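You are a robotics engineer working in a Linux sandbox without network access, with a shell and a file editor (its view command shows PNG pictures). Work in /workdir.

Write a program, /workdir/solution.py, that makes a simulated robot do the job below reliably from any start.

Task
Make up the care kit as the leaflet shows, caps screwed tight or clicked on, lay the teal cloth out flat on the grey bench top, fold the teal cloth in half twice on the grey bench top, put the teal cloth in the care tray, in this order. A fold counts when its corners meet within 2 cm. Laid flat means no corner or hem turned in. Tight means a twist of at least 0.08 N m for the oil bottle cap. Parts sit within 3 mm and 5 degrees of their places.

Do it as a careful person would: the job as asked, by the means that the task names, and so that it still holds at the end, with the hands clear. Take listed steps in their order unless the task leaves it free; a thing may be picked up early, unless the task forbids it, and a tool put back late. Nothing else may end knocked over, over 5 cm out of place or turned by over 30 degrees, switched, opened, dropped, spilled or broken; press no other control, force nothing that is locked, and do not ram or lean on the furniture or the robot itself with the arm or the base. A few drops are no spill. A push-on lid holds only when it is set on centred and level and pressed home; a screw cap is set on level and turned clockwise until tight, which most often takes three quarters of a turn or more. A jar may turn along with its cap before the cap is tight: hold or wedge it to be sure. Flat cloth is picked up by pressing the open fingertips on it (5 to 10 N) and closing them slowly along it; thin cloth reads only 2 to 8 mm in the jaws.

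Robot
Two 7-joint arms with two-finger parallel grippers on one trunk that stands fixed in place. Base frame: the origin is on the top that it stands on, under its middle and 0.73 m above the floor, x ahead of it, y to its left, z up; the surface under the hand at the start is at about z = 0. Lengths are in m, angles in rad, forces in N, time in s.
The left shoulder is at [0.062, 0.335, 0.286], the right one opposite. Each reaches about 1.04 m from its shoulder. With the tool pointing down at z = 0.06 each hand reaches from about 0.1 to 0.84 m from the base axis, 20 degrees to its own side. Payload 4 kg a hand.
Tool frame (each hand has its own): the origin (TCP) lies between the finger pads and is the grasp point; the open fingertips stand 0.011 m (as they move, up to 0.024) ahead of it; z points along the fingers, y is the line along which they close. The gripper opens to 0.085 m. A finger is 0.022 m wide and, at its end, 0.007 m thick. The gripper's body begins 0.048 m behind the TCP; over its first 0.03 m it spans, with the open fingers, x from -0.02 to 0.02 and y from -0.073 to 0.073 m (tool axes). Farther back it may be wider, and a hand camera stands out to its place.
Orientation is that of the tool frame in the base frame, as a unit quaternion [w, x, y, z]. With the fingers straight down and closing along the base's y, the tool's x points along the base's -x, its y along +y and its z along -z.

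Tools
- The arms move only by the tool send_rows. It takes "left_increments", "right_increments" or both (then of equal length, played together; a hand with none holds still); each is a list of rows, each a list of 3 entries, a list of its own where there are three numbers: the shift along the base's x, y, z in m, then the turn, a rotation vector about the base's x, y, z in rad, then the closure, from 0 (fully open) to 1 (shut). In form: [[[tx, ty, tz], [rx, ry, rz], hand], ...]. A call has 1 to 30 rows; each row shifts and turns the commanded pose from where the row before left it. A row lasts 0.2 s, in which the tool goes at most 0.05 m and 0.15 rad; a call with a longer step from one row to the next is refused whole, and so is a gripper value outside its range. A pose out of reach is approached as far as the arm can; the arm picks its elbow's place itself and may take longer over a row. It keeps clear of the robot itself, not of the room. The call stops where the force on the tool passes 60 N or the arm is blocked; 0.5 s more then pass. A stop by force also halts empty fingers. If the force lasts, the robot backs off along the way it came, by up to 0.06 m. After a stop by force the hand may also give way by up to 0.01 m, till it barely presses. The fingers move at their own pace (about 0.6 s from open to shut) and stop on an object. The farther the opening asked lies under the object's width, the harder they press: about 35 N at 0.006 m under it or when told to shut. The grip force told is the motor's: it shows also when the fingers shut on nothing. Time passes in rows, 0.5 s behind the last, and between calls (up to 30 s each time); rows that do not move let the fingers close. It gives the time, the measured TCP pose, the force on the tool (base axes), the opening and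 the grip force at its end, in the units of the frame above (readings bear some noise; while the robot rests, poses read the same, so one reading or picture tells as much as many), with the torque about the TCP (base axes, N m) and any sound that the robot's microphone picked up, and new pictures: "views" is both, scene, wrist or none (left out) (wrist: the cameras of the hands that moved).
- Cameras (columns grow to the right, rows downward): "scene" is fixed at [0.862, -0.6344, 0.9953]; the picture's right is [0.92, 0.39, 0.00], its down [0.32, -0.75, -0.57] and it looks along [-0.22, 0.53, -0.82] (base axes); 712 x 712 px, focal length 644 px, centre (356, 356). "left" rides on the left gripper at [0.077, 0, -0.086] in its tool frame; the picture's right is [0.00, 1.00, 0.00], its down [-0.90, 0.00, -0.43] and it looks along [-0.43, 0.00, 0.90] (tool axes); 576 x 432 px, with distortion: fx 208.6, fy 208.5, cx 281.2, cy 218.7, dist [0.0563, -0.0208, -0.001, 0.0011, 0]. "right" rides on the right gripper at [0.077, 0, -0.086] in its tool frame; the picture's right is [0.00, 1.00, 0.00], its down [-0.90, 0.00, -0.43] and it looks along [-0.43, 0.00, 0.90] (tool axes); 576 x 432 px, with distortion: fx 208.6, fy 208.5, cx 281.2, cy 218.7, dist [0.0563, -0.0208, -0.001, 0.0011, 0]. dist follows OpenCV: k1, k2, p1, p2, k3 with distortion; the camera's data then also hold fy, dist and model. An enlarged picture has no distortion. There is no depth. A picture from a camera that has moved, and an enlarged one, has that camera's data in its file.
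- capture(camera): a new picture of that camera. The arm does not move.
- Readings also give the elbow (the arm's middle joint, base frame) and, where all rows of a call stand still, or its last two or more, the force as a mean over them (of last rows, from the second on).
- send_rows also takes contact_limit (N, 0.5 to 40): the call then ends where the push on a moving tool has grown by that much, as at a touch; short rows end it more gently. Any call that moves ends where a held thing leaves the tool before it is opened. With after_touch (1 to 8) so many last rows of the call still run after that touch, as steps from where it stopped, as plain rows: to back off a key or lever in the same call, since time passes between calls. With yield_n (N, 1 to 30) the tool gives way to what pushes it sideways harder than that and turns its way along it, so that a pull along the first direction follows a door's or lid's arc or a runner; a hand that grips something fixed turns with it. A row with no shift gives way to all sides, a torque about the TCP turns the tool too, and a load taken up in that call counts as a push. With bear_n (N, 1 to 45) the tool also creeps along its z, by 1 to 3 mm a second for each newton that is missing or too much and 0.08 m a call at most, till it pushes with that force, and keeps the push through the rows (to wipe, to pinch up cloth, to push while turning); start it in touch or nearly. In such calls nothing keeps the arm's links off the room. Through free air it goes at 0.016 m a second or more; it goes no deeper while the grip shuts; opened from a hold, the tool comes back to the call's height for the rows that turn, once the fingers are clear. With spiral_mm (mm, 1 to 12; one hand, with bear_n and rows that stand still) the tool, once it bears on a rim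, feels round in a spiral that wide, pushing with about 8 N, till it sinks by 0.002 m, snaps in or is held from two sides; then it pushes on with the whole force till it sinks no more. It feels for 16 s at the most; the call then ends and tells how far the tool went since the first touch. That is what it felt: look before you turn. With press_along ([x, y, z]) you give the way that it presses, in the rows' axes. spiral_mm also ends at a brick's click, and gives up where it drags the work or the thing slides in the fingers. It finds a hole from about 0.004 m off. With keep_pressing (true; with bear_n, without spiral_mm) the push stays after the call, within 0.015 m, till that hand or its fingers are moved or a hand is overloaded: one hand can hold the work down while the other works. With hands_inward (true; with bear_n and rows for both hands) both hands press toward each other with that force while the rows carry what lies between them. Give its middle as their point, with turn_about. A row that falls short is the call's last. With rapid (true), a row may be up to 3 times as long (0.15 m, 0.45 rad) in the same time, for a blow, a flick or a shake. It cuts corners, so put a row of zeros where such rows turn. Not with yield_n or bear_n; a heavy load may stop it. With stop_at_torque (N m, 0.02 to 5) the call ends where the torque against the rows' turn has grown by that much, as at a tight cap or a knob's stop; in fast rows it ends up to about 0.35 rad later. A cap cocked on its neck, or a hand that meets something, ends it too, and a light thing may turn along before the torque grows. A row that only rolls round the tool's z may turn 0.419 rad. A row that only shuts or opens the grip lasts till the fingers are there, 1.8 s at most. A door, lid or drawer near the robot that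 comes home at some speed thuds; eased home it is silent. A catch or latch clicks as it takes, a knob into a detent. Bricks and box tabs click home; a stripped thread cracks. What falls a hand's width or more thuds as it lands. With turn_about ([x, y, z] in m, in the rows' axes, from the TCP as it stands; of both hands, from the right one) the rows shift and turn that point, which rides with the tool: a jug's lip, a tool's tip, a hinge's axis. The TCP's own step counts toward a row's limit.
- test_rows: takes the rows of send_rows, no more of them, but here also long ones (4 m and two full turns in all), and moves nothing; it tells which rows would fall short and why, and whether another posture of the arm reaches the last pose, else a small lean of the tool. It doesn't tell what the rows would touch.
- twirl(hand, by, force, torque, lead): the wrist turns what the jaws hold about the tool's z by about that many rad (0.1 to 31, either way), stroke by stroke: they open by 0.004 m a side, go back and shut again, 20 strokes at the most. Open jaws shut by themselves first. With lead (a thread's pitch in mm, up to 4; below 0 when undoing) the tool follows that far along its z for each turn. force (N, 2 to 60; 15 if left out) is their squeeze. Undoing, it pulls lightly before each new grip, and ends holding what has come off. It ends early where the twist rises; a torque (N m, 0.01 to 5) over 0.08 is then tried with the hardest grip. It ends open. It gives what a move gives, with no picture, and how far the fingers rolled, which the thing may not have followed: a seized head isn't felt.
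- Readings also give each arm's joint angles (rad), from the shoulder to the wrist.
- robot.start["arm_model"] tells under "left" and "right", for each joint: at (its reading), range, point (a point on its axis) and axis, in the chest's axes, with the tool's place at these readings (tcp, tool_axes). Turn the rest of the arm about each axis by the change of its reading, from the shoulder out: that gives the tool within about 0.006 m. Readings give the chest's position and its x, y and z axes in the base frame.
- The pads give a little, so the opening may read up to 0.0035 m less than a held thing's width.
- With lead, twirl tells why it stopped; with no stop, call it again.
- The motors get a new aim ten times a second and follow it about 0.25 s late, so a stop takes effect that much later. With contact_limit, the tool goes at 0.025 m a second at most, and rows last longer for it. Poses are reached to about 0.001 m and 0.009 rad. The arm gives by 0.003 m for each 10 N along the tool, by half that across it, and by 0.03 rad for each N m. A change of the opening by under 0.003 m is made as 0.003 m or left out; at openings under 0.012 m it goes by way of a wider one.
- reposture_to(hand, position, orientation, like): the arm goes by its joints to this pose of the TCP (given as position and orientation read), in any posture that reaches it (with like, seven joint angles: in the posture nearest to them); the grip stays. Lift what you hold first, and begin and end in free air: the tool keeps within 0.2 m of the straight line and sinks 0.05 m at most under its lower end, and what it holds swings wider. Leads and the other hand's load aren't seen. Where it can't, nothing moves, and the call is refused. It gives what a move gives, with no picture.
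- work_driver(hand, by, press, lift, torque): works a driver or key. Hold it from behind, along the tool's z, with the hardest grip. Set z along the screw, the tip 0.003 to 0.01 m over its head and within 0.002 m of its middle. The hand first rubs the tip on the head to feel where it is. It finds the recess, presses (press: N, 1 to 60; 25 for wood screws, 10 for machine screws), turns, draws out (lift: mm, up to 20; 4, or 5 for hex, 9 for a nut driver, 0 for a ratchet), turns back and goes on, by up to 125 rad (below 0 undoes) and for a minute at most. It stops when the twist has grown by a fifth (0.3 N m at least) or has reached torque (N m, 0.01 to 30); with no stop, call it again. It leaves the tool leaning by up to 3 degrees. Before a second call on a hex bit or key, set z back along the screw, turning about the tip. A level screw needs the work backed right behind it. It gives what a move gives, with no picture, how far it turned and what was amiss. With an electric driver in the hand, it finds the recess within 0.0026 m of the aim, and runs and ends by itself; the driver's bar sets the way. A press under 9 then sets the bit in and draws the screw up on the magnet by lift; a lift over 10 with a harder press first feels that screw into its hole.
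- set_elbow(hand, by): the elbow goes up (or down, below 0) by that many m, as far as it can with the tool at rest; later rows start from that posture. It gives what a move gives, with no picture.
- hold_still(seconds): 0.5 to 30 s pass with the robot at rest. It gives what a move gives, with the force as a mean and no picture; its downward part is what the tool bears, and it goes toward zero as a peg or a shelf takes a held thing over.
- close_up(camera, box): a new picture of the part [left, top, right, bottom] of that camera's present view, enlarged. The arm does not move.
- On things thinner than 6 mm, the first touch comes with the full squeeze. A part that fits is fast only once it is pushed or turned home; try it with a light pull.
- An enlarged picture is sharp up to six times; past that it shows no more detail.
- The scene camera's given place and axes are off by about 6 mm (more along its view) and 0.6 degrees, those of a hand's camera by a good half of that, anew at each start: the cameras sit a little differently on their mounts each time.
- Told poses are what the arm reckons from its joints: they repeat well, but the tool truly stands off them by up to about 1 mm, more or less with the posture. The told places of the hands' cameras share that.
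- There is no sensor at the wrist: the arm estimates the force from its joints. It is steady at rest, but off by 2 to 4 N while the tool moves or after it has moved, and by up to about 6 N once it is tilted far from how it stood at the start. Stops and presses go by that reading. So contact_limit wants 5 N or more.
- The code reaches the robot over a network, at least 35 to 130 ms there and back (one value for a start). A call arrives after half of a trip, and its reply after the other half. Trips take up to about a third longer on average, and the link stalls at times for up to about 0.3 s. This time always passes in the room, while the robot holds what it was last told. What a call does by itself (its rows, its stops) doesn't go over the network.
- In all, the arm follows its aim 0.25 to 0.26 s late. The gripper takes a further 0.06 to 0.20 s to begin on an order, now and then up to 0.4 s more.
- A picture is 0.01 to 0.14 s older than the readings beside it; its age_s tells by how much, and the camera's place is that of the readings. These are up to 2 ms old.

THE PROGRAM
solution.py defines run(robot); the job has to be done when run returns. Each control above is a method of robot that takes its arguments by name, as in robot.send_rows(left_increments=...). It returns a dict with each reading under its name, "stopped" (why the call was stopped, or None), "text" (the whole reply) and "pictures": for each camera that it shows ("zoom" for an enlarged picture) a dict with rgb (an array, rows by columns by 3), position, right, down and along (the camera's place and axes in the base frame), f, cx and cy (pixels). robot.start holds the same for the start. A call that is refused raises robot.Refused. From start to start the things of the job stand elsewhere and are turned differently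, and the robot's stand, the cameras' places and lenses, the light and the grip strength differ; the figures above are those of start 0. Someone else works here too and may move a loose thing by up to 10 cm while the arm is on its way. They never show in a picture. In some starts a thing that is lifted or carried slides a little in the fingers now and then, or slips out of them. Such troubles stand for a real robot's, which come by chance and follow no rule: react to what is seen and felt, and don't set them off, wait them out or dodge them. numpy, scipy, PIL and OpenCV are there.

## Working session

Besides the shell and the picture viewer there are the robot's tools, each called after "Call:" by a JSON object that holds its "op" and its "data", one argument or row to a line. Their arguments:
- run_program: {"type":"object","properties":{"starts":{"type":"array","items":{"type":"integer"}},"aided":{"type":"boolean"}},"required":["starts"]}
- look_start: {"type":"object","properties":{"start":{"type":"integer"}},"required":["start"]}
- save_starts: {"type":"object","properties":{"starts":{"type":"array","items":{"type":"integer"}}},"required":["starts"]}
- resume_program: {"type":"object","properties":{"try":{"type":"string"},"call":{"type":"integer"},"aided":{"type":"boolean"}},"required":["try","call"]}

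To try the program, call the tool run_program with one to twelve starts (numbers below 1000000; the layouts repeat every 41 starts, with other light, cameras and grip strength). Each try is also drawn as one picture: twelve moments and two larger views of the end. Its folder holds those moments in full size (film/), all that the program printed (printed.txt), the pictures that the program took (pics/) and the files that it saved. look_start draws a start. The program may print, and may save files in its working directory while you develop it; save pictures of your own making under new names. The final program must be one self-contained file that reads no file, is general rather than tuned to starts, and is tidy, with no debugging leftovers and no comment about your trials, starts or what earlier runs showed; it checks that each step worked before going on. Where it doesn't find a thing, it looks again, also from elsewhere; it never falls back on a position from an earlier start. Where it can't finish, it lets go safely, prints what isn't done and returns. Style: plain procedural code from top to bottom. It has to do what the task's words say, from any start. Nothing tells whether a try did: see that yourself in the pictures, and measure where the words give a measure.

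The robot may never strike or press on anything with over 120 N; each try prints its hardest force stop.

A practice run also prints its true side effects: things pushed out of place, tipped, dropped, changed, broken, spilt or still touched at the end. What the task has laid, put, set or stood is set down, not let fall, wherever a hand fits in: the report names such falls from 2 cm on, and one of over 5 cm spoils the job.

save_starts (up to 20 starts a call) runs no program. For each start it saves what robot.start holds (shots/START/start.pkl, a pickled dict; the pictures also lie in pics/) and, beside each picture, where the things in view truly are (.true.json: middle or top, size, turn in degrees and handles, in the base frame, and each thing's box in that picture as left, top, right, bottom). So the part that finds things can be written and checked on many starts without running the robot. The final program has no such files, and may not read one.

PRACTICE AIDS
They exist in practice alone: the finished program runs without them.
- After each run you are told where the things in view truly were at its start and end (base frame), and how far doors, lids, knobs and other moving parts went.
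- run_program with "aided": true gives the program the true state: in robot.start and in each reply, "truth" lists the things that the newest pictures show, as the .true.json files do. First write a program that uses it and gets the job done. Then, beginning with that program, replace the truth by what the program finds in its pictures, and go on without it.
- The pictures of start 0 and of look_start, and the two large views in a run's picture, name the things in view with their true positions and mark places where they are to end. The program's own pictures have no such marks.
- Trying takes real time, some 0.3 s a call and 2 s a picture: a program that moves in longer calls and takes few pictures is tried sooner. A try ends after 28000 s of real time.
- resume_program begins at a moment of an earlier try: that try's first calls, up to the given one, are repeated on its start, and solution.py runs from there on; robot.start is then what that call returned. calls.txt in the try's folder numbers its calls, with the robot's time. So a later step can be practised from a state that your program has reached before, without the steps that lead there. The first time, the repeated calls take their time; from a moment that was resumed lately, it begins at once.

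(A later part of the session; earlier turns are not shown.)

Call:
{"op": "run_program", "data": {
  "starts": [0,1,2,3,4,6,7,9,10,12,13,15],
  "aided": true
}}

```text
start 0: the program ran to its end; ended at 221 s after 122 calls; force stops 0; side effects: none; picture: runs/031_start0/film.png
truly, at the start (base frame, m): care tray middle [0.551, 0.288, 0.015], turned 82.0 degrees; beeswax tin middle [0.685, 0.477, 0.028], turned -174.0 degrees; wood soap bottle middle [0.551, 0.453, 0.054], turned 161.0 degrees; worktop oil bottle middle [0.49, 0.464, 0.061], turned 92.0 degrees; oil bottle cap middle [0.442, 0.526, 0.015], turned -42.0 degrees; soap bottle cap middle [0.55, 0.516, 0.018], turned 160.0 degrees; beeswax tin lid middle [0.62, 0.582, 0.012], turned 62.0 degrees; teal cloth middle [0.516, -0.014, 0.019], its own corners [[0.54, -0.124, 0.001], [0.534, -0.014, 0.001], [0.412, 0.083, 0.011], [0.575, -0.045, 0.001]], 24% lying open; grey bench top top [0.34, 0.113, 0.0], turned 90.0 degrees; care tray top [0.586, 0.284, 0.006], turned 82.0 degrees; worktop care leaflet middle [0.26, 0.112, 0.133], turned 90.0 degrees; care goods board middle [0.573, 0.503, 0.004], turned 92.0 degrees; beige shorts middle [0.217, 0.555, 0.037], its own corners (two of the hem, then the upper outer ends) [[0.226, 0.606, 0.005], [0.107, 0.599, 0.005], [0.094, 0.49, 0.009], [0.244, 0.465, 0.007]], the middle of its top edge [0.139, 0.536, 0.005], 19% lying open; laser bracket middle [0.76, 0.723, 0.311], slid to -0.0 (shut 0.0, open 0.16); clothes tub middle [0.205, 0.561, 0.03], turned -180.0 degrees
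truly, at the end (base frame, m): care tray middle [0.551, 0.288, 0.015], turned 82.0 degrees; beeswax tin middle [0.685, 0.477, 0.028], turned -174.0 degrees; wood soap bottle middle [0.551, 0.453, 0.054], turned 161.0 degrees; worktop oil bottle middle [0.49, 0.464, 0.061], turned 92.0 degrees; oil bottle cap middle [0.442, 0.526, 0.015], turned -42.0 degrees; soap bottle cap middle [0.55, 0.516, 0.018], turned 160.0 degrees; beeswax tin lid middle [0.62, 0.582, 0.012], turned 62.0 degrees; teal cloth middle [0.631, -0.108, -0.002], its own corners [[0.739, 0.034, -0.038], [0.741, -0.254, -0.021], [0.482, -0.252, 0.003], [0.49, 0.042, 0.001]], 88% lying open; grey bench top top [0.34, 0.113, 0.0], turned 90.0 degrees; care tray top [0.586, 0.284, 0.006], turned 82.0 degrees; worktop care leaflet middle [0.26, 0.109, 0.133], turned 90.0 degrees
truly, parts that move: laser bracket slides from 0 (shut) to 160 (open) mm: -0 at the start, -0 to -0 on the way, -0 at the end; laser pole crank turns from 0 (shut) to 2880 (open) degrees: -0 at the start, -0 to -0 on the way, -0 at the end

start 1: the program ran to its end; ended at 551 s after 308 calls; force stops 0; side effects: none; picture: runs/031_start1/film.png
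truly, at the start (base frame, m): care tray middle [0.51, 0.302, 0.015], turned 3.0 degrees; beeswax tin middle [0.644, 0.518, 0.028], turned 90.0 degrees; wood soap bottle middle [0.543, 0.498, 0.054], turned 166.0 degrees; worktop oil bottle middle [0.402, 0.519, 0.05], turned -90.0 degrees; oil bottle cap middle [0.49, 0.476, 0.014], turned 15.0 degrees; soap bottle cap middle [0.587, 0.57, 0.018], turned -74.0 degrees; beeswax tin lid middle [0.566, 0.67, 0.007], turned 134.0 degrees; teal cloth middle [0.559, 0.095, 0.02], its own corners [[0.616, 0.002, 0.002], [0.604, 0.099, 0.007], [0.438, 0.151, 0.004], [0.611, 0.097, 0.008]], 17% lying open; grey bench top top [0.34, 0.162, 0.0], turned 90.0 degrees; care tray top [0.511, 0.267, 0.006], turned 3.0 degrees; worktop care leaflet middle [0.26, 0.162, 0.133], turned 90.0 degrees; beige shorts middle [0.217, 0.605, 0.037], its own corners (two of the hem, then the upper outer ends) [[0.226, 0.656, 0.005], [0.107, 0.649, 0.005], [0.094, 0.54, 0.009], [0.243, 0.515, 0.007]], the middle of its top edge [0.139, 0.586, 0.005], 19% lying open; care goods board middle [0.56, 0.55, 0.004], turned 90.0 degrees; clothes tub middle [0.204, 0.611, 0.03], turned 180.0 degrees
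truly, at the end (base frame, m): care tray middle [0.51, 0.302, 0.015], turned 3.0 degrees; beeswax tin middle [0.644, 0.518, 0.028], turned 90.0 degrees; wood soap bottle middle [0.543, 0.498, 0.054], turned 166.0 degrees; worktop oil bottle middle [0.402, 0.519, 0.05], turned -90.0 degrees; oil bottle cap middle [0.49, 0.476, 0.014], turned 15.0 degrees; soap bottle cap middle [0.587, 0.57, 0.018], turned -74.0 degrees; beeswax tin lid middle [0.566, 0.67, 0.007], turned 134.0 degrees; teal cloth middle [0.531, 0.264, 0.012], its own corners [[0.591, 0.329, 0.02], [0.579, 0.339, 0.019], [0.581, 0.301, 0.026], [0.579, 0.327, 0.007]], 24% lying open; grey bench top top [0.34, 0.162, 0.0], turned 90.0 degrees; care tray top [0.511, 0.267, 0.006], turned 3.0 degrees; worktop care leaflet middle [0.271, 0.137, 0.133], turned 91.0 degrees; care goods board middle [0.56, 0.55, 0.004], turned 90.0 degrees
truly, parts that move: laser bracket slides from 0 (shut) to 160 (open) mm: -0 at the start, -0 to -0 on the way, -0 at the end

start 2: the program ran to its end; ended at 321 s after 187 calls; force stops 1, the hardest at 60 N; side effects: none; picture: runs/031_start2/film.png
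truly, at the start (base frame, m): care tray middle [0.533, 0.308, 0.015], turned 91.0 degrees; beeswax tin middle [0.644, 0.468, 0.028], turned 90.0 degrees; wood soap bottle middle [0.56, 0.464, 0.054], turned 90.0 degrees; worktop oil bottle middle [0.492, 0.455, 0.061], turned 135.0 degrees; oil bottle cap middle [0.495, 0.531, 0.017], turned 126.0 degrees; soap bottle cap middle [0.502, 0.611, 0.01], turned 169.0 degrees; beeswax tin lid middle [0.623, 0.58, 0.012], turned 44.0 degrees; teal cloth middle [0.571, 0.004, 0.021], its own corners [[0.606, -0.1, 0.001], [0.588, -0.012, 0.002], [0.482, 0.105, 0.001], [0.61, -0.014, 0.035]], 19% lying open; grey bench top top [0.34, 0.112, 0.0], turned 90.0 degrees; care tray top [0.568, 0.308, 0.006], turned 91.0 degrees; worktop care leaflet middle [0.26, 0.112, 0.133], turned 90.0 degrees; care goods board middle [0.56, 0.5, 0.004], turned 90.0 degrees; beige shorts middle [0.217, 0.555, 0.037], its own corners (two of the hem, then the upper outer ends) [[0.227, 0.606, 0.005], [0.107, 0.599, 0.005], [0.095, 0.49, 0.009], [0.244, 0.465, 0.007]], the middle of its top edge [0.14, 0.536, 0.005], 19% lying open; laser bracket middle [0.76, 0.723, 0.311], slid to -0.0 (shut 0.0, open 0.16); clothes tub middle [0.205, 0.561, 0.03], turned 180.0 degrees
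truly, at the end (base frame, m): care tray middle [0.533, 0.308, 0.015], turned 91.0 degrees; beeswax tin middle [0.644, 0.468, 0.028], turned 90.0 degrees; wood soap bottle middle [0.56, 0.464, 0.054], turned 90.0 degrees; worktop oil bottle middle [0.492, 0.455, 0.061], turned 135.0 degrees; oil bottle cap middle [0.495, 0.531, 0.017], turned 126.0 degrees; soap bottle cap middle [0.502, 0.611, 0.01], turned 169.0 degrees; beeswax tin lid middle [0.623, 0.58, 0.012], turned 44.0 degrees; teal cloth middle [0.693, -0.041, 0.004], its own corners [[0.769, 0.025, 0.005], [0.75, 0.04, -0.003], [0.751, 0.029, 0.0], [0.745, 0.034, 0.0]], 27% lying open; grey bench top top [0.34, 0.112, 0.0], turned 90.0 degrees; care tray top [0.568, 0.308, 0.006], turned 91.0 degrees
truly, parts that move: laser bracket slides from 0 (shut) to 160 (open) mm: -0 at the start, -0 to -0 on the way, -0 at the end; laser pole crank turns from 0 (shut) to 2880 (open) degrees: -0 at the start, -0 to -0 on the way, -0 at the end

start 3: the program ran to its end; ended at 354 s after 211 calls; force stops 0; side effects: none; picture: runs/031_start3/film.png
truly, at the start (base frame, m): care tray middle [0.564, 0.303, 0.015], turned 98.0 degrees; beeswax tin middle [0.694, 0.55, 0.026], turned -90.0 degrees; wood soap bottle middle [0.56, 0.464, 0.054], turned 90.0 degrees; worktop oil bottle middle [0.476, 0.464, 0.061], turned 90.0 degrees; oil bottle cap middle [0.444, 0.518, 0.017], turned 32.0 degrees; soap bottle cap middle [0.614, 0.62, 0.01], turned -170.0 degrees; beeswax tin lid middle [0.528, 0.57, 0.013], turned -32.0 degrees; teal cloth middle [0.506, -0.011, 0.021], its own corners [[0.542, -0.131, 0.004], [0.509, -0.019, 0.001], [0.405, 0.068, 0.001], [0.566, -0.012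, 0.011]], 21% lying open; grey bench top top [0.34, 0.113, 0.0], turned 90.0 degrees; care tray top [0.598, 0.308, 0.006], turned 98.0 degrees; worktop care leaflet middle [0.26, 0.112, 0.133], turned 90.0 degrees; care goods board middle [0.56, 0.5, 0.004], turned 90.0 degrees; beige shorts middle [0.217, 0.555, 0.037], its own corners (two of the hem, then the upper outer ends) [[0.226, 0.606, 0.005], [0.107, 0.599, 0.005], [0.094, 0.49, 0.009], [0.244, 0.465, 0.007]], the middle of its top edge [0.139, 0.536, 0.005], 19% lying open; clothes tub middle [0.205, 0.561, 0.03], turned -180.0 degrees
truly, at the end (base frame, m): care tray middle [0.564, 0.303, 0.015], turned 98.0 degrees; beeswax tin middle [0.694, 0.55, 0.026], turned -90.0 degrees; wood soap bottle middle [0.56, 0.464, 0.054], turned 90.0 degrees; worktop oil bottle middle [0.476, 0.464, 0.061], turned 90.0 degrees; oil bottle cap middle [0.444, 0.518, 0.017], turned 32.0 degrees; soap bottle cap middle [0.614, 0.62, 0.01], turned -170.0 degrees; beeswax tin lid middle [0.528, 0.57, 0.013], turned -32.0 degrees; teal cloth middle [0.601, 0.324, 0.016], its own corners [[0.644, 0.399, 0.009], [0.654, 0.394, 0.007], [0.612, 0.388, 0.01], [0.654, 0.382, 0.021]], 22% lying open; grey bench top top [0.34, 0.113, 0.0], turned 90.0 degrees; care tray top [0.598, 0.308, 0.006], turned 98.0 degrees; care goods board middle [0.56, 0.5, 0.004], turned 90.0 degrees; worktop care leaflet middle [0.26, 0.112, 0.133], turned 90.0 degrees
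truly, parts that move: laser bracket slides from 0 (shut) to 160 (open) mm: -0 at the start, -0 to -0 on the way, -0 at the end; laser pole crank turns from 0 (shut) to 2880 (open) degrees: -0 at the start, -0 to -0 on the way, -0 at the end; spares carton right bottom flap turns from 90 (shut) to 0 (open) degrees: -0 at the start, -0 to -0 on the way, -0 at the end; spares carton back bottom flap turns from 90 (shut) to 0 (open) degrees: 0 at the start, 0 to 0 on the way, 0 at the end; spares carton front bottom flap turns from 90 (shut) to 0 (open) degrees: 0 at the start, 0 to 0 on the way, 0 at the end; spares carton left bottom flap turns from 90 (shut) to 0 (open) degrees: 0 at the start, 0 to 0 on the way, 0 at the end

start 4: the program ran to its end; ended at 345 s after 169 calls; force stops 0; side effects: none; picture: runs/031_start4/film.png
truly, at the start (base frame, m): care tray middle [0.547, 0.289, 0.015], turned 79.0 degrees; beeswax tin middle [0.676, 0.497, 0.028], turned 47.0 degrees; wood soap bottle middle [0.524, 0.48, 0.054], turned 148.0 degrees; worktop oil bottle middle [0.399, 0.486, 0.055], turned 165.0 degrees; oil bottle cap middle [0.444, 0.542, 0.017], turned 168.0 degrees; soap bottle cap middle [0.565, 0.589, 0.01], turned -107.0 degrees; beeswax tin lid middle [0.635, 0.621, 0.007], turned -82.0 degrees; teal cloth middle [0.454, 0.006, 0.018], its own corners [[0.498, -0.106, 0.006], [0.486, -0.003, 0.001], [0.355, 0.081, 0.009], [0.433, -0.05, 0.038]], 25% lying open; grey bench top top [0.34, 0.112, 0.0], turned 90.0 degrees; care tray top [0.581, 0.283, 0.006], turned 79.0 degrees; worktop care leaflet middle [0.26, 0.112, 0.133], turned 90.0 degrees; care goods board middle [0.556, 0.498, 0.004], turned 90.0 degrees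; beige shorts middle [0.217, 0.555, 0.037], its own corners (two of the hem, then the upper outer ends) [[0.226, 0.606, 0.005], [0.106, 0.599, 0.005], [0.093, 0.49, 0.009], [0.243, 0.465, 0.007]], the middle of its top edge [0.139, 0.537, 0.005], 19% lying open; clothes tub middle [0.205, 0.56, 0.03], turned 180.0 degrees; laser bracket middle [0.76, 0.723, 0.311], slid to -0.0 (shut 0.0, open 0.16)
truly, at the end (base frame, m): care tray middle [0.547, 0.289, 0.015], turned 79.0 degrees; beeswax tin middle [0.676, 0.497, 0.028], turned 47.0 degrees; wood soap bottle middle [0.524, 0.48, 0.054], turned 148.0 degrees; worktop oil bottle middle [0.399, 0.486, 0.055], turned 165.0 degrees; oil bottle cap middle [0.444, 0.542, 0.017], turned 168.0 degrees; soap bottle cap middle [0.565, 0.589, 0.01], turned -107.0 degrees; beeswax tin lid middle [0.635, 0.621, 0.007], turned -82.0 degrees; teal cloth middle [0.54, -0.018, 0.004], its own corners [[0.676, 0.085, 0.001], [0.426, 0.076, 0.001], [0.397, -0.165, 0.001], [0.69, -0.139, 0.001]], 81% lying open; grey bench top top [0.34, 0.112, 0.0], turned 90.0 degrees; care tray top [0.581, 0.283, 0.006], turned 79.0 degrees; worktop care leaflet middle [0.26, 0.112, 0.133], turned 90.0 degrees
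truly, parts that move: laser bracket slides from 0 (shut) to 160 (open) mm: -0 at the start, -0 to -0 on the way, -0 at the end; laser pole crank turns from 0 (shut) to 2880 (open) degrees: -0 at the start, -0 to -0 on the way, -0 at the end; spares carton right bottom flap turns from 90 (shut) to 0 (open) degrees: -0 at the start, -0 to -0 on the way, -0 at the end; spares carton back bottom flap turns from 90 (shut) to 0 (open) degrees: 0 at the start, 0 to 0 on the way, 0 at the end; pilot drill battery release button slides from 0 (shut) to 4 (open) mm: -0 at the start, -0 to -0 on the way, -0 at the end; spares carton left wall turns from 90 (shut) to 0 (open) degrees: 2 at the start, 2 to 2 on the way, 2 at the end; spares carton front bottom flap turns from 90 (shut) to 0 (open) degrees: 0 at the start, 0 to 0 on the way, 0 at the end; spares carton left bottom flap turns from 90 (shut) to 0 (open) degrees: 0 at the start, 0 to 0 on the way, 0 at the end

start 6: the program ran to its end; ended at 572 s after 311 calls; force stops 0; side effects: none; picture: runs/031_start6/film.png
truly, at the start (base frame, m): care tray middle [0.565, 0.266, 0.015], turned 81.0 degrees; beeswax tin middle [0.698, 0.479, 0.026], turned 78.0 degrees; wood soap bottle middle [0.566, 0.442, 0.054], turned -159.0 degrees; worktop oil bottle middle [0.401, 0.467, 0.054], turned -12.0 degrees; oil bottle cap middle [0.466, 0.534, 0.017], turned 45.0 degrees; soap bottle cap middle [0.526, 0.544, 0.018], turned -31.0 degrees; beeswax tin lid middle [0.633, 0.587, 0.011], turned 16.0 degrees; teal cloth middle [0.567, 0.026, 0.016], its own corners [[0.6, -0.09, 0.003], [0.59, 0.004, 0.001], [0.478, 0.131, 0.001], [0.566, -0.004, 0.04]], 21% lying open; grey bench top top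 [0.34, 0.113, 0.0], turned 90.0 degrees; care tray top [0.6, 0.26, 0.006], turned 81.0 degrees; worktop care leaflet middle [0.26, 0.112, 0.133], turned 90.0 degrees; care goods board middle [0.56, 0.5, 0.004], turned 90.0 degrees; beige shorts middle [0.216, 0.555, 0.037], its own corners (two of the hem, then the upper outer ends) [[0.226, 0.606, 0.005], [0.106, 0.599, 0.005], [0.093, 0.49, 0.009], [0.243, 0.465, 0.007]], the middle of its top edge [0.138, 0.537, 0.005], 19% lying open; clothes tub middle [0.204, 0.561, 0.03], turned 180.0 degrees; laser bracket middle [0.76, 0.723, 0.311], slid to -0.0 (shut 0.0, open 0.16)
truly, at the end (base frame, m): care tray middle [0.565, 0.266, 0.015], turned 81.0 degrees; beeswax tin middle [0.698, 0.479, 0.026], turned 78.0 degrees; wood soap bottle middle [0.566, 0.442, 0.054], turned -159.0 degrees; worktop oil bottle middle [0.401, 0.467, 0.054], turned -12.0 degrees; oil bottle cap middle [0.466, 0.534, 0.017], turned 45.0 degrees; soap bottle cap middle [0.526, 0.544, 0.018], turned -31.0 degrees; beeswax tin lid middle [0.633, 0.587, 0.011], turned 16.0 degrees; teal cloth middle [0.673, -0.05, 0.004], its own corners [[0.753, 0.04, -0.024], [0.689, 0.005, 0.007], [0.622, -0.005, 0.01], [0.714, -0.114, 0.008]], 29% lying open; grey bench top top [0.34, 0.113, 0.0], turned 90.0 degrees; care tray top [0.6, 0.26, 0.006], turned 81.0 degrees; care goods board middle [0.56, 0.5, 0.004], turned 90.0 degrees; worktop care leaflet middle [0.26, 0.107, 0.133], turned 90.0 degrees
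truly, parts that move: laser bracket slides from 0 (shut) to 160 (open) mm: -0 at the start, -0 to -0 on the way, -0 at the end; laser pole crank turns from 0 (shut) to 2880 (open) degrees: -0 at the start, -0 to -0 on the way, -0 at the end

start 7: the program ran to its end; ended at 285 s after 160 calls; force stops 0; side effects: none; picture: runs/031_start7/film.png
truly, at the start (base frame, m): care tray middle [0.522, 0.293, 0.015], turned 90.0 degrees; beeswax tin middle [0.696, 0.457, 0.026], turned -31.0 degrees; wood soap bottle middle [0.56, 0.464, 0.054], turned 90.0 degrees; worktop oil bottle middle [0.476, 0.464, 0.061], turned 90.0 degrees; oil bottle cap middle [0.476, 0.538, 0.017], turned 90.0 degrees; soap bottle cap middle [0.536, 0.602, 0.01], turned 90.0 degrees; beeswax tin lid middle [0.624, 0.617, 0.007], turned 33.0 degrees; teal cloth middle [0.499, 0.015, 0.018], its own corners [[0.541, -0.095, 0.001], [0.521, 0.005, 0.002], [0.387, 0.109, 0.001], [0.567, 0.026, 0.01]], 23% lying open; grey bench top top [0.34, 0.113, 0.0], turned 90.0 degrees; care tray top [0.557, 0.293, 0.006], turned 90.0 degrees; worktop care leaflet middle [0.26, 0.112, 0.133], turned 90.0 degrees; care goods board middle [0.56, 0.5, 0.004], turned 90.0 degrees; laser bracket middle [0.76, 0.723, 0.311], slid to -0.0 (shut 0.0, open 0.16); beige shorts middle [0.217, 0.555, 0.037], its own corners (two of the hem, then the upper outer ends) [[0.226, 0.606, 0.005], [0.107, 0.599, 0.005], [0.094, 0.49, 0.009], [0.244, 0.465, 0.007]], the middle of its top edge [0.139, 0.536, 0.005], 19% lying open; clothes tub middle [0.205, 0.561, 0.03], turned -180.0 degrees; blue quick clamp release tab middle [0.507, 0.941, 0.163], slid to -0.0 (shut 0.0, open 0.004)
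truly, at the end (base frame, m): care tray middle [0.522, 0.293, 0.015], turned 90.0 degrees; beeswax tin middle [0.696, 0.457, 0.026], turned -31.0 degrees; wood soap bottle middle [0.56, 0.464, 0.054], turned 90.0 degrees; worktop oil bottle middle [0.476, 0.464, 0.061], turned 90.0 degrees; oil bottle cap middle [0.476, 0.538, 0.017], turned 90.0 degrees; soap bottle cap middle [0.536, 0.602, 0.01], turned 90.0 degrees; beeswax tin lid middle [0.624, 0.617, 0.007], turned 33.0 degrees; teal cloth middle [0.621, -0.057, 0.001], its own corners [[0.486, 0.013, 0.012], [0.476, 0.019, 0.001], [0.752, 0.011, -0.024], [0.761, 0.0, -0.021]], 50% lying open; grey bench top top [0.34, 0.113, 0.0], turned 90.0 degrees; care tray top [0.557, 0.293, 0.006], turned 90.0 degrees; worktop care leaflet middle [0.26, 0.112, 0.133], turned 90.0 degrees
truly, parts that move: laser bracket slides from 0 (shut) to 160 (open) mm: -0 at the start, -0 to -0 on the way, -0 at the end; blue quick clamp release tab slides from 0 (shut) to 4 (open) mm: -0 at the start, -0 to -0 on the way, -0 at the end; laser pole crank turns from 0 (shut) to 2880 (open) degrees: -0 at the start, -0 to -0 on the way, -0 at the end

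start 9: the program ran to its end; ended at 292 s after 153 calls; force stops 0; side effects: none; picture: runs/031_start9/film.png
truly, at the start (base frame, m): care tray middle [0.555, 0.289, 0.015], turned 91.0 degrees; beeswax tin middle [0.591, 0.459, 0.028], turned 144.0 degrees; wood soap bottle middle [0.654, 0.535, 0.054], turned -179.0 degrees; worktop oil bottle middle [0.4, 0.446, 0.055], turned 111.0 degrees; oil bottle cap middle [0.515, 0.481, 0.017], turned -146.0 degrees; soap bottle cap middle [0.56, 0.538, 0.018], turned 90.0 degrees; beeswax tin lid middle [0.575, 0.616, 0.007], turned -131.0 degrees; teal cloth middle [0.511, 0.011, 0.019], its own corners [[0.533, -0.102, 0.001], [0.51, 0.001, 0.001], [0.423, 0.113, 0.001], [0.561, -0.009, 0.024]], 21% lying open; grey bench top top [0.34, 0.113, 0.0], turned 90.0 degrees; care tray top [0.59, 0.29, 0.006], turned 91.0 degrees; worktop care leaflet middle [0.26, 0.112, 0.133], turned 90.0 degrees; beige shorts middle [0.217, 0.555, 0.037], its own corners (two of the hem, then the upper outer ends) [[0.226, 0.606, 0.005], [0.106, 0.599, 0.005], [0.093, 0.49, 0.009], [0.243, 0.465, 0.007]], the middle of its top edge [0.138, 0.537, 0.005], 19% lying open; care goods board middle [0.56, 0.5, 0.004], turned 90.0 degrees; clothes tub middle [0.204, 0.561, 0.03], turned 180.0 degrees; laser bracket middle [0.76, 0.723, 0.311], slid to -0.0 (shut 0.0, open 0.16)
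truly, at the end (base frame, m): care tray middle [0.555, 0.289, 0.015], turned 91.0 degrees; beeswax tin middle [0.591, 0.459, 0.028], turned 144.0 degrees; wood soap bottle middle [0.654, 0.535, 0.054], turned -179.0 degrees; worktop oil bottle middle [0.4, 0.446, 0.055], turned 111.0 degrees; oil bottle cap middle [0.515, 0.481, 0.017], turned -146.0 degrees; soap bottle cap middle [0.56, 0.538, 0.018], turned 90.0 degrees; beeswax tin lid middle [0.575, 0.616, 0.007], turned -131.0 degrees; teal cloth middle [0.63, -0.107, -0.001], its own corners [[0.481, -0.252, 0.004], [0.484, 0.039, 0.001], [0.747, 0.037, -0.033], [0.763, -0.249, -0.021]], 89% lying open; grey bench top top [0.34, 0.113, 0.0], turned 90.0 degrees; care tray top [0.59, 0.29, 0.006], turned 91.0 degrees
truly, parts that move: laser bracket slides from 0 (shut) to 160 (open) mm: -0 at the start, -0 to -0 on the way, -0 at the end; laser pole crank turns from 0 (shut) to 2880 (open) degrees: -0 at the start, -0 to -0 on the way, -0 at the end

start 10: the program ran to its end; ended at 342 s after 168 calls; force stops 0; side effects: none; picture: runs/031_start10/film.png
truly, at the start (base frame, m): care tray middle [0.54, 0.288, 0.015], turned 63.0 degrees; beeswax tin middle [0.671, 0.487, 0.028], turned 104.0 degrees; wood soap bottle middle [0.547, 0.495, 0.054], turned 35.0 degrees; worktop oil bottle middle [0.401, 0.506, 0.052], turned -91.0 degrees; oil bottle cap middle [0.429, 0.596, 0.014], turned -126.0 degrees; soap bottle cap middle [0.585, 0.589, 0.018], turned -153.0 degrees; beeswax tin lid middle [0.615, 0.667, 0.007], turned 3.0 degrees; teal cloth middle [0.499, 0.055, 0.018], its own corners [[0.555, -0.057, 0.005], [0.519, 0.048, 0.001], [0.397, 0.102, 0.001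], [0.512, 0.039, 0.048]], 20% lying open; grey bench top top [0.34, 0.163, 0.0], turned 90.0 degrees; care tray top [0.571, 0.272, 0.006], turned 63.0 degrees; worktop care leaflet middle [0.26, 0.162, 0.133], turned 90.0 degrees; care goods board middle [0.559, 0.545, 0.004], turned 86.0 degrees; laser bracket middle [0.76, 0.773, 0.311], slid to -0.0 (shut 0.0, open 0.16); beige shorts middle [0.216, 0.605, 0.037], its own corners (two of the hem, then the upper outer ends) [[0.226, 0.656, 0.005], [0.105, 0.649, 0.005], [0.093, 0.54, 0.009], [0.243, 0.515, 0.007]], the middle of its top edge [0.138, 0.587, 0.005], 19% lying open; clothes tub middle [0.204, 0.611, 0.03], turned 180.0 degrees
truly, at the end (base frame, m): care tray middle [0.54, 0.288, 0.015], turned 63.0 degrees; beeswax tin middle [0.671, 0.487, 0.028], turned 104.0 degrees; wood soap bottle middle [0.547, 0.495, 0.054], turned 35.0 degrees; worktop oil bottle middle [0.401, 0.506, 0.052], turned -91.0 degrees; oil bottle cap middle [0.429, 0.596, 0.014], turned -126.0 degrees; soap bottle cap middle [0.585, 0.589, 0.018], turned -153.0 degrees; beeswax tin lid middle [0.615, 0.667, 0.007], turned 3.0 degrees; teal cloth middle [0.496, -0.053, 0.004], its own corners [[0.639, -0.182, 0.001], [0.593, 0.098, 0.017], [0.451, 0.076, 0.004], [0.444, -0.191, 0.002]], 74% lying open; grey bench top top [0.34, 0.163, 0.0], turned 90.0 degrees; care tray top [0.571, 0.272, 0.006], turned 63.0 degrees; worktop care leaflet middle [0.26, 0.162, 0.133], turned 90.0 degrees
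truly, parts that move: laser bracket slides from 0 (shut) to 160 (open) mm: -0 at the start, -0 to -0 on the way, -0 at the end

start 12: the program ran to its end; ended at 354 s after 184 calls; force stops 0; side effects: none; picture: runs/031_start12/film.png
truly, at the start (base frame, m): care tray middle [0.516, 0.238, 0.015], turned -85.0 degrees; beeswax tin middle [0.689, 0.518, 0.026], turned 75.0 degrees; wood soap bottle middle [0.526, 0.443, 0.054], turned 168.0 degrees; worktop oil bottle middle [0.62, 0.442, 0.061], turned 21.0 degrees; oil bottle cap middle [0.456, 0.483, 0.017], turned 159.0 degrees; soap bottle cap middle [0.6, 0.614, 0.01], turned -81.0 degrees; beeswax tin lid middle [0.537, 0.541, 0.015], turned -49.0 degrees; teal cloth middle [0.502, -0.002, 0.02], its own corners [[0.537, -0.11, 0.001], [0.511, -0.012, 0.002], [0.402, 0.063, 0.001], [0.544, -0.01, 0.04]], 19% lying open; grey bench top top [0.34, 0.113, 0.0], turned 90.0 degrees; care tray top [0.481, 0.235, 0.006], turned -85.0 degrees; worktop care leaflet middle [0.26, 0.112, 0.133], turned 90.0 degrees; care goods board middle [0.552, 0.497, 0.004], turned 88.0 degrees; beige shorts middle [0.217, 0.555, 0.037], its own corners (two of the hem, then the upper outer ends) [[0.226, 0.606, 0.005], [0.107, 0.599, 0.005], [0.094, 0.49, 0.009], [0.244, 0.465, 0.007]], the middle of its top edge [0.139, 0.536, 0.005], 19% lying open; clothes tub middle [0.205, 0.561, 0.03], turned -180.0 degrees; laser bracket middle [0.76, 0.723, 0.311], slid to -0.0 (shut 0.0, open 0.16)
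truly, at the end (base frame, m): care tray middle [0.516, 0.238, 0.015], turned -85.0 degrees; beeswax tin middle [0.689, 0.518, 0.026], turned 75.0 degrees; wood soap bottle middle [0.526, 0.443, 0.054], turned 168.0 degrees; worktop oil bottle middle [0.62, 0.442, 0.061], turned 21.0 degrees; oil bottle cap middle [0.456, 0.483, 0.017], turned 159.0 degrees; soap bottle cap middle [0.6, 0.614, 0.01], turned -81.0 degrees; beeswax tin lid middle [0.537, 0.541, 0.015], turned -49.0 degrees; teal cloth middle [0.529, -0.082, 0.003], its own corners [[0.641, -0.244, 0.001], [0.406, -0.204, 0.006], [0.401, 0.078, 0.003], [0.686, 0.045, 0.001]], 91% lying open; grey bench top top [0.34, 0.113, 0.0], turned 90.0 degrees; care tray top [0.481, 0.235, 0.006], turned -85.0 degrees; worktop care leaflet middle [0.26, 0.112, 0.133], turned 90.0 degrees
truly, parts that move: laser bracket slides from 0 (shut) to 160 (open) mm: -0 at the start, -0 to -0 on the way, -0 at the end; laser pole crank turns from 0 (shut) to 2880 (open) degrees: -0 at the start, -0 to -0 on the way, -0 at the end

start 13: the program ran to its end; ended at 354 s after 175 calls; force stops 0; side effects: none; picture: runs/031_start13/film.png
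truly, at the start (base frame, m): care tray middle [0.547, 0.239, 0.015], turned -6.0 degrees; beeswax tin middle [0.655, 0.446, 0.028], turned -129.0 degrees; wood soap bottle middle [0.538, 0.443, 0.054], turned -13.0 degrees; worktop oil bottle middle [0.475, 0.48, 0.061], turned 153.0 degrees; oil bottle cap middle [0.467, 0.572, 0.014], turned -67.0 degrees; soap bottle cap middle [0.545, 0.548, 0.018], turned -145.0 degrees; beeswax tin lid middle [0.613, 0.582, 0.011], turned -4.0 degrees; teal cloth middle [0.588, 0.032, 0.022], its own corners [[0.641, -0.058, 0.001], [0.612, 0.039, 0.001], [0.487, 0.11, 0.001], [0.633, 0.023, 0.045]], 16% lying open; grey bench top top [0.34, 0.113, 0.0], turned 90.0 degrees; care tray top [0.543, 0.204, 0.006], turned -6.0 degrees; worktop care leaflet middle [0.26, 0.112, 0.133], turned 90.0 degrees; care goods board middle [0.56, 0.5, 0.004], turned 90.0 degrees; laser bracket middle [0.76, 0.723, 0.311], slid to -0.0 (shut 0.0, open 0.16); beige shorts middle [0.217, 0.555, 0.037], its own corners (two of the hem, then the upper outer ends) [[0.226, 0.606, 0.005], [0.107, 0.599, 0.005], [0.094, 0.49, 0.009], [0.244, 0.465, 0.007]], the middle of its top edge [0.139, 0.536, 0.005], 19% lying open; clothes tub middle [0.205, 0.561, 0.03], turned -180.0 degrees
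truly, at the end (base frame, m): care tray middle [0.547, 0.239, 0.015], turned -6.0 degrees; beeswax tin middle [0.655, 0.446, 0.028], turned -129.0 degrees; wood soap bottle middle [0.538, 0.443, 0.054], turned -13.0 degrees; worktop oil bottle middle [0.475, 0.48, 0.061], turned 153.0 degrees; oil bottle cap middle [0.467, 0.572, 0.014], turned -67.0 degrees; soap bottle cap middle [0.545, 0.548, 0.018], turned -145.0 degrees; beeswax tin lid middle [0.613, 0.582, 0.011], turned -4.0 degrees; teal cloth middle [0.585, -0.124, 0.005], its own corners [[0.489, 0.039, 0.002], [0.468, -0.249, 0.005], [0.505, -0.244, 0.003], [0.737, -0.095, 0.001]], 63% lying open; grey bench top top [0.34, 0.113, 0.0], turned 90.0 degrees; care tray top [0.543, 0.204, 0.006], turned -6.0 degrees; worktop care leaflet middle [0.264, 0.113, 0.133], turned 91.0 degrees
truly, parts that move: laser bracket slides from 0 (shut) to 160 (open) mm: -0 at the start, -0 to -0 on the way, -0 at the end; laser pole crank turns from 0 (shut) to 2880 (open) degrees: -0 at the start, -0 to -0 on the way, -0 at the end; blue quick clamp release tab slides from 0 (shut) to 4 (open) mm: -0 at the start, -0 to -0 on the way, -0 at the end

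start 15: the program ran to its end; ended at 418 s after 237 calls; force stops 0; side effects: none; picture: runs/031_start15/film.png
truly, at the start (base frame, m): care tray middle [0.549, 0.291, 0.015], turned 88.0 degrees; beeswax tin middle [0.691, 0.471, 0.027], turned 170.0 degrees; wood soap bottle middle [0.58, 0.463, 0.054], turned -163.0 degrees; worktop oil bottle middle [0.445, 0.472, 0.061], turned 38.0 degrees; oil bottle cap middle [0.427, 0.575, 0.013], turned -41.0 degrees; soap bottle cap middle [0.515, 0.52, 0.018], turned 13.0 degrees; beeswax tin lid middle [0.53, 0.595, 0.011], turned -76.0 degrees; teal cloth middle [0.508, 0.019, 0.016], its own corners [[0.546, -0.096, 0.004], [0.536, 0.005, 0.001], [0.411, 0.081, 0.001], [0.477, -0.018, 0.017]], 22% lying open; grey bench top top [0.34, 0.112, 0.0], turned 90.0 degrees; care tray top [0.584, 0.289, 0.006], turned 88.0 degrees; worktop care leaflet middle [0.26, 0.112, 0.133], turned 90.0 degrees; care goods board middle [0.559, 0.509, 0.004], turned 92.0 degrees; beige shorts middle [0.217, 0.555, 0.037], its own corners (two of the hem, then the upper outer ends) [[0.227, 0.606, 0.005], [0.107, 0.599, 0.005], [0.095, 0.49, 0.009], [0.244, 0.465, 0.007]], the middle of its top edge [0.14, 0.536, 0.005], 19% lying open; clothes tub middle [0.205, 0.561, 0.03], turned 180.0 degrees; laser bracket middle [0.76, 0.723, 0.311], slid to -0.0 (shut 0.0, open 0.16)
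truly, at the end (base frame, m): care tray middle [0.549, 0.291, 0.015], turned 88.0 degrees; beeswax tin middle [0.691, 0.471, 0.027], turned 170.0 degrees; wood soap bottle middle [0.58, 0.463, 0.054], turned -163.0 degrees; worktop oil bottle middle [0.445, 0.472, 0.061], turned 38.0 degrees; oil bottle cap middle [0.427, 0.575, 0.013], turned -41.0 degrees; soap bottle cap middle [0.515, 0.52, 0.018], turned 13.0 degrees; beeswax tin lid middle [0.53, 0.595, 0.011], turned -76.0 degrees; teal cloth middle [0.692, -0.043, 0.004], its own corners [[0.751, 0.022, -0.019], [0.747, 0.021, 0.001], [0.75, 0.029, 0.002], [0.755, 0.012, 0.013]], 25% lying open; grey bench top top [0.34, 0.112, 0.0], turned 90.0 degrees; care tray top [0.584, 0.289, 0.006], turned 88.0 degrees; care goods board middle [0.559, 0.509, 0.004], turned 92.0 degrees; worktop care leaflet middle [0.26, 0.108, 0.133], turned 90.0 degrees
truly, parts that move: laser bracket slides from 0 (shut) to 160 (open) mm: -0 at the start, -0 to -0 on the way, -0 at the end; laser pole crank turns from 0 (shut) to 2880 (open) degrees: -0 at the start, -0 to -0 on the way, -0 at the end; blue quick clamp release tab slides from 0 (shut) to 4 (open) mm: -0 at the start, -0 to -0 on the way, -0 at the end
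```

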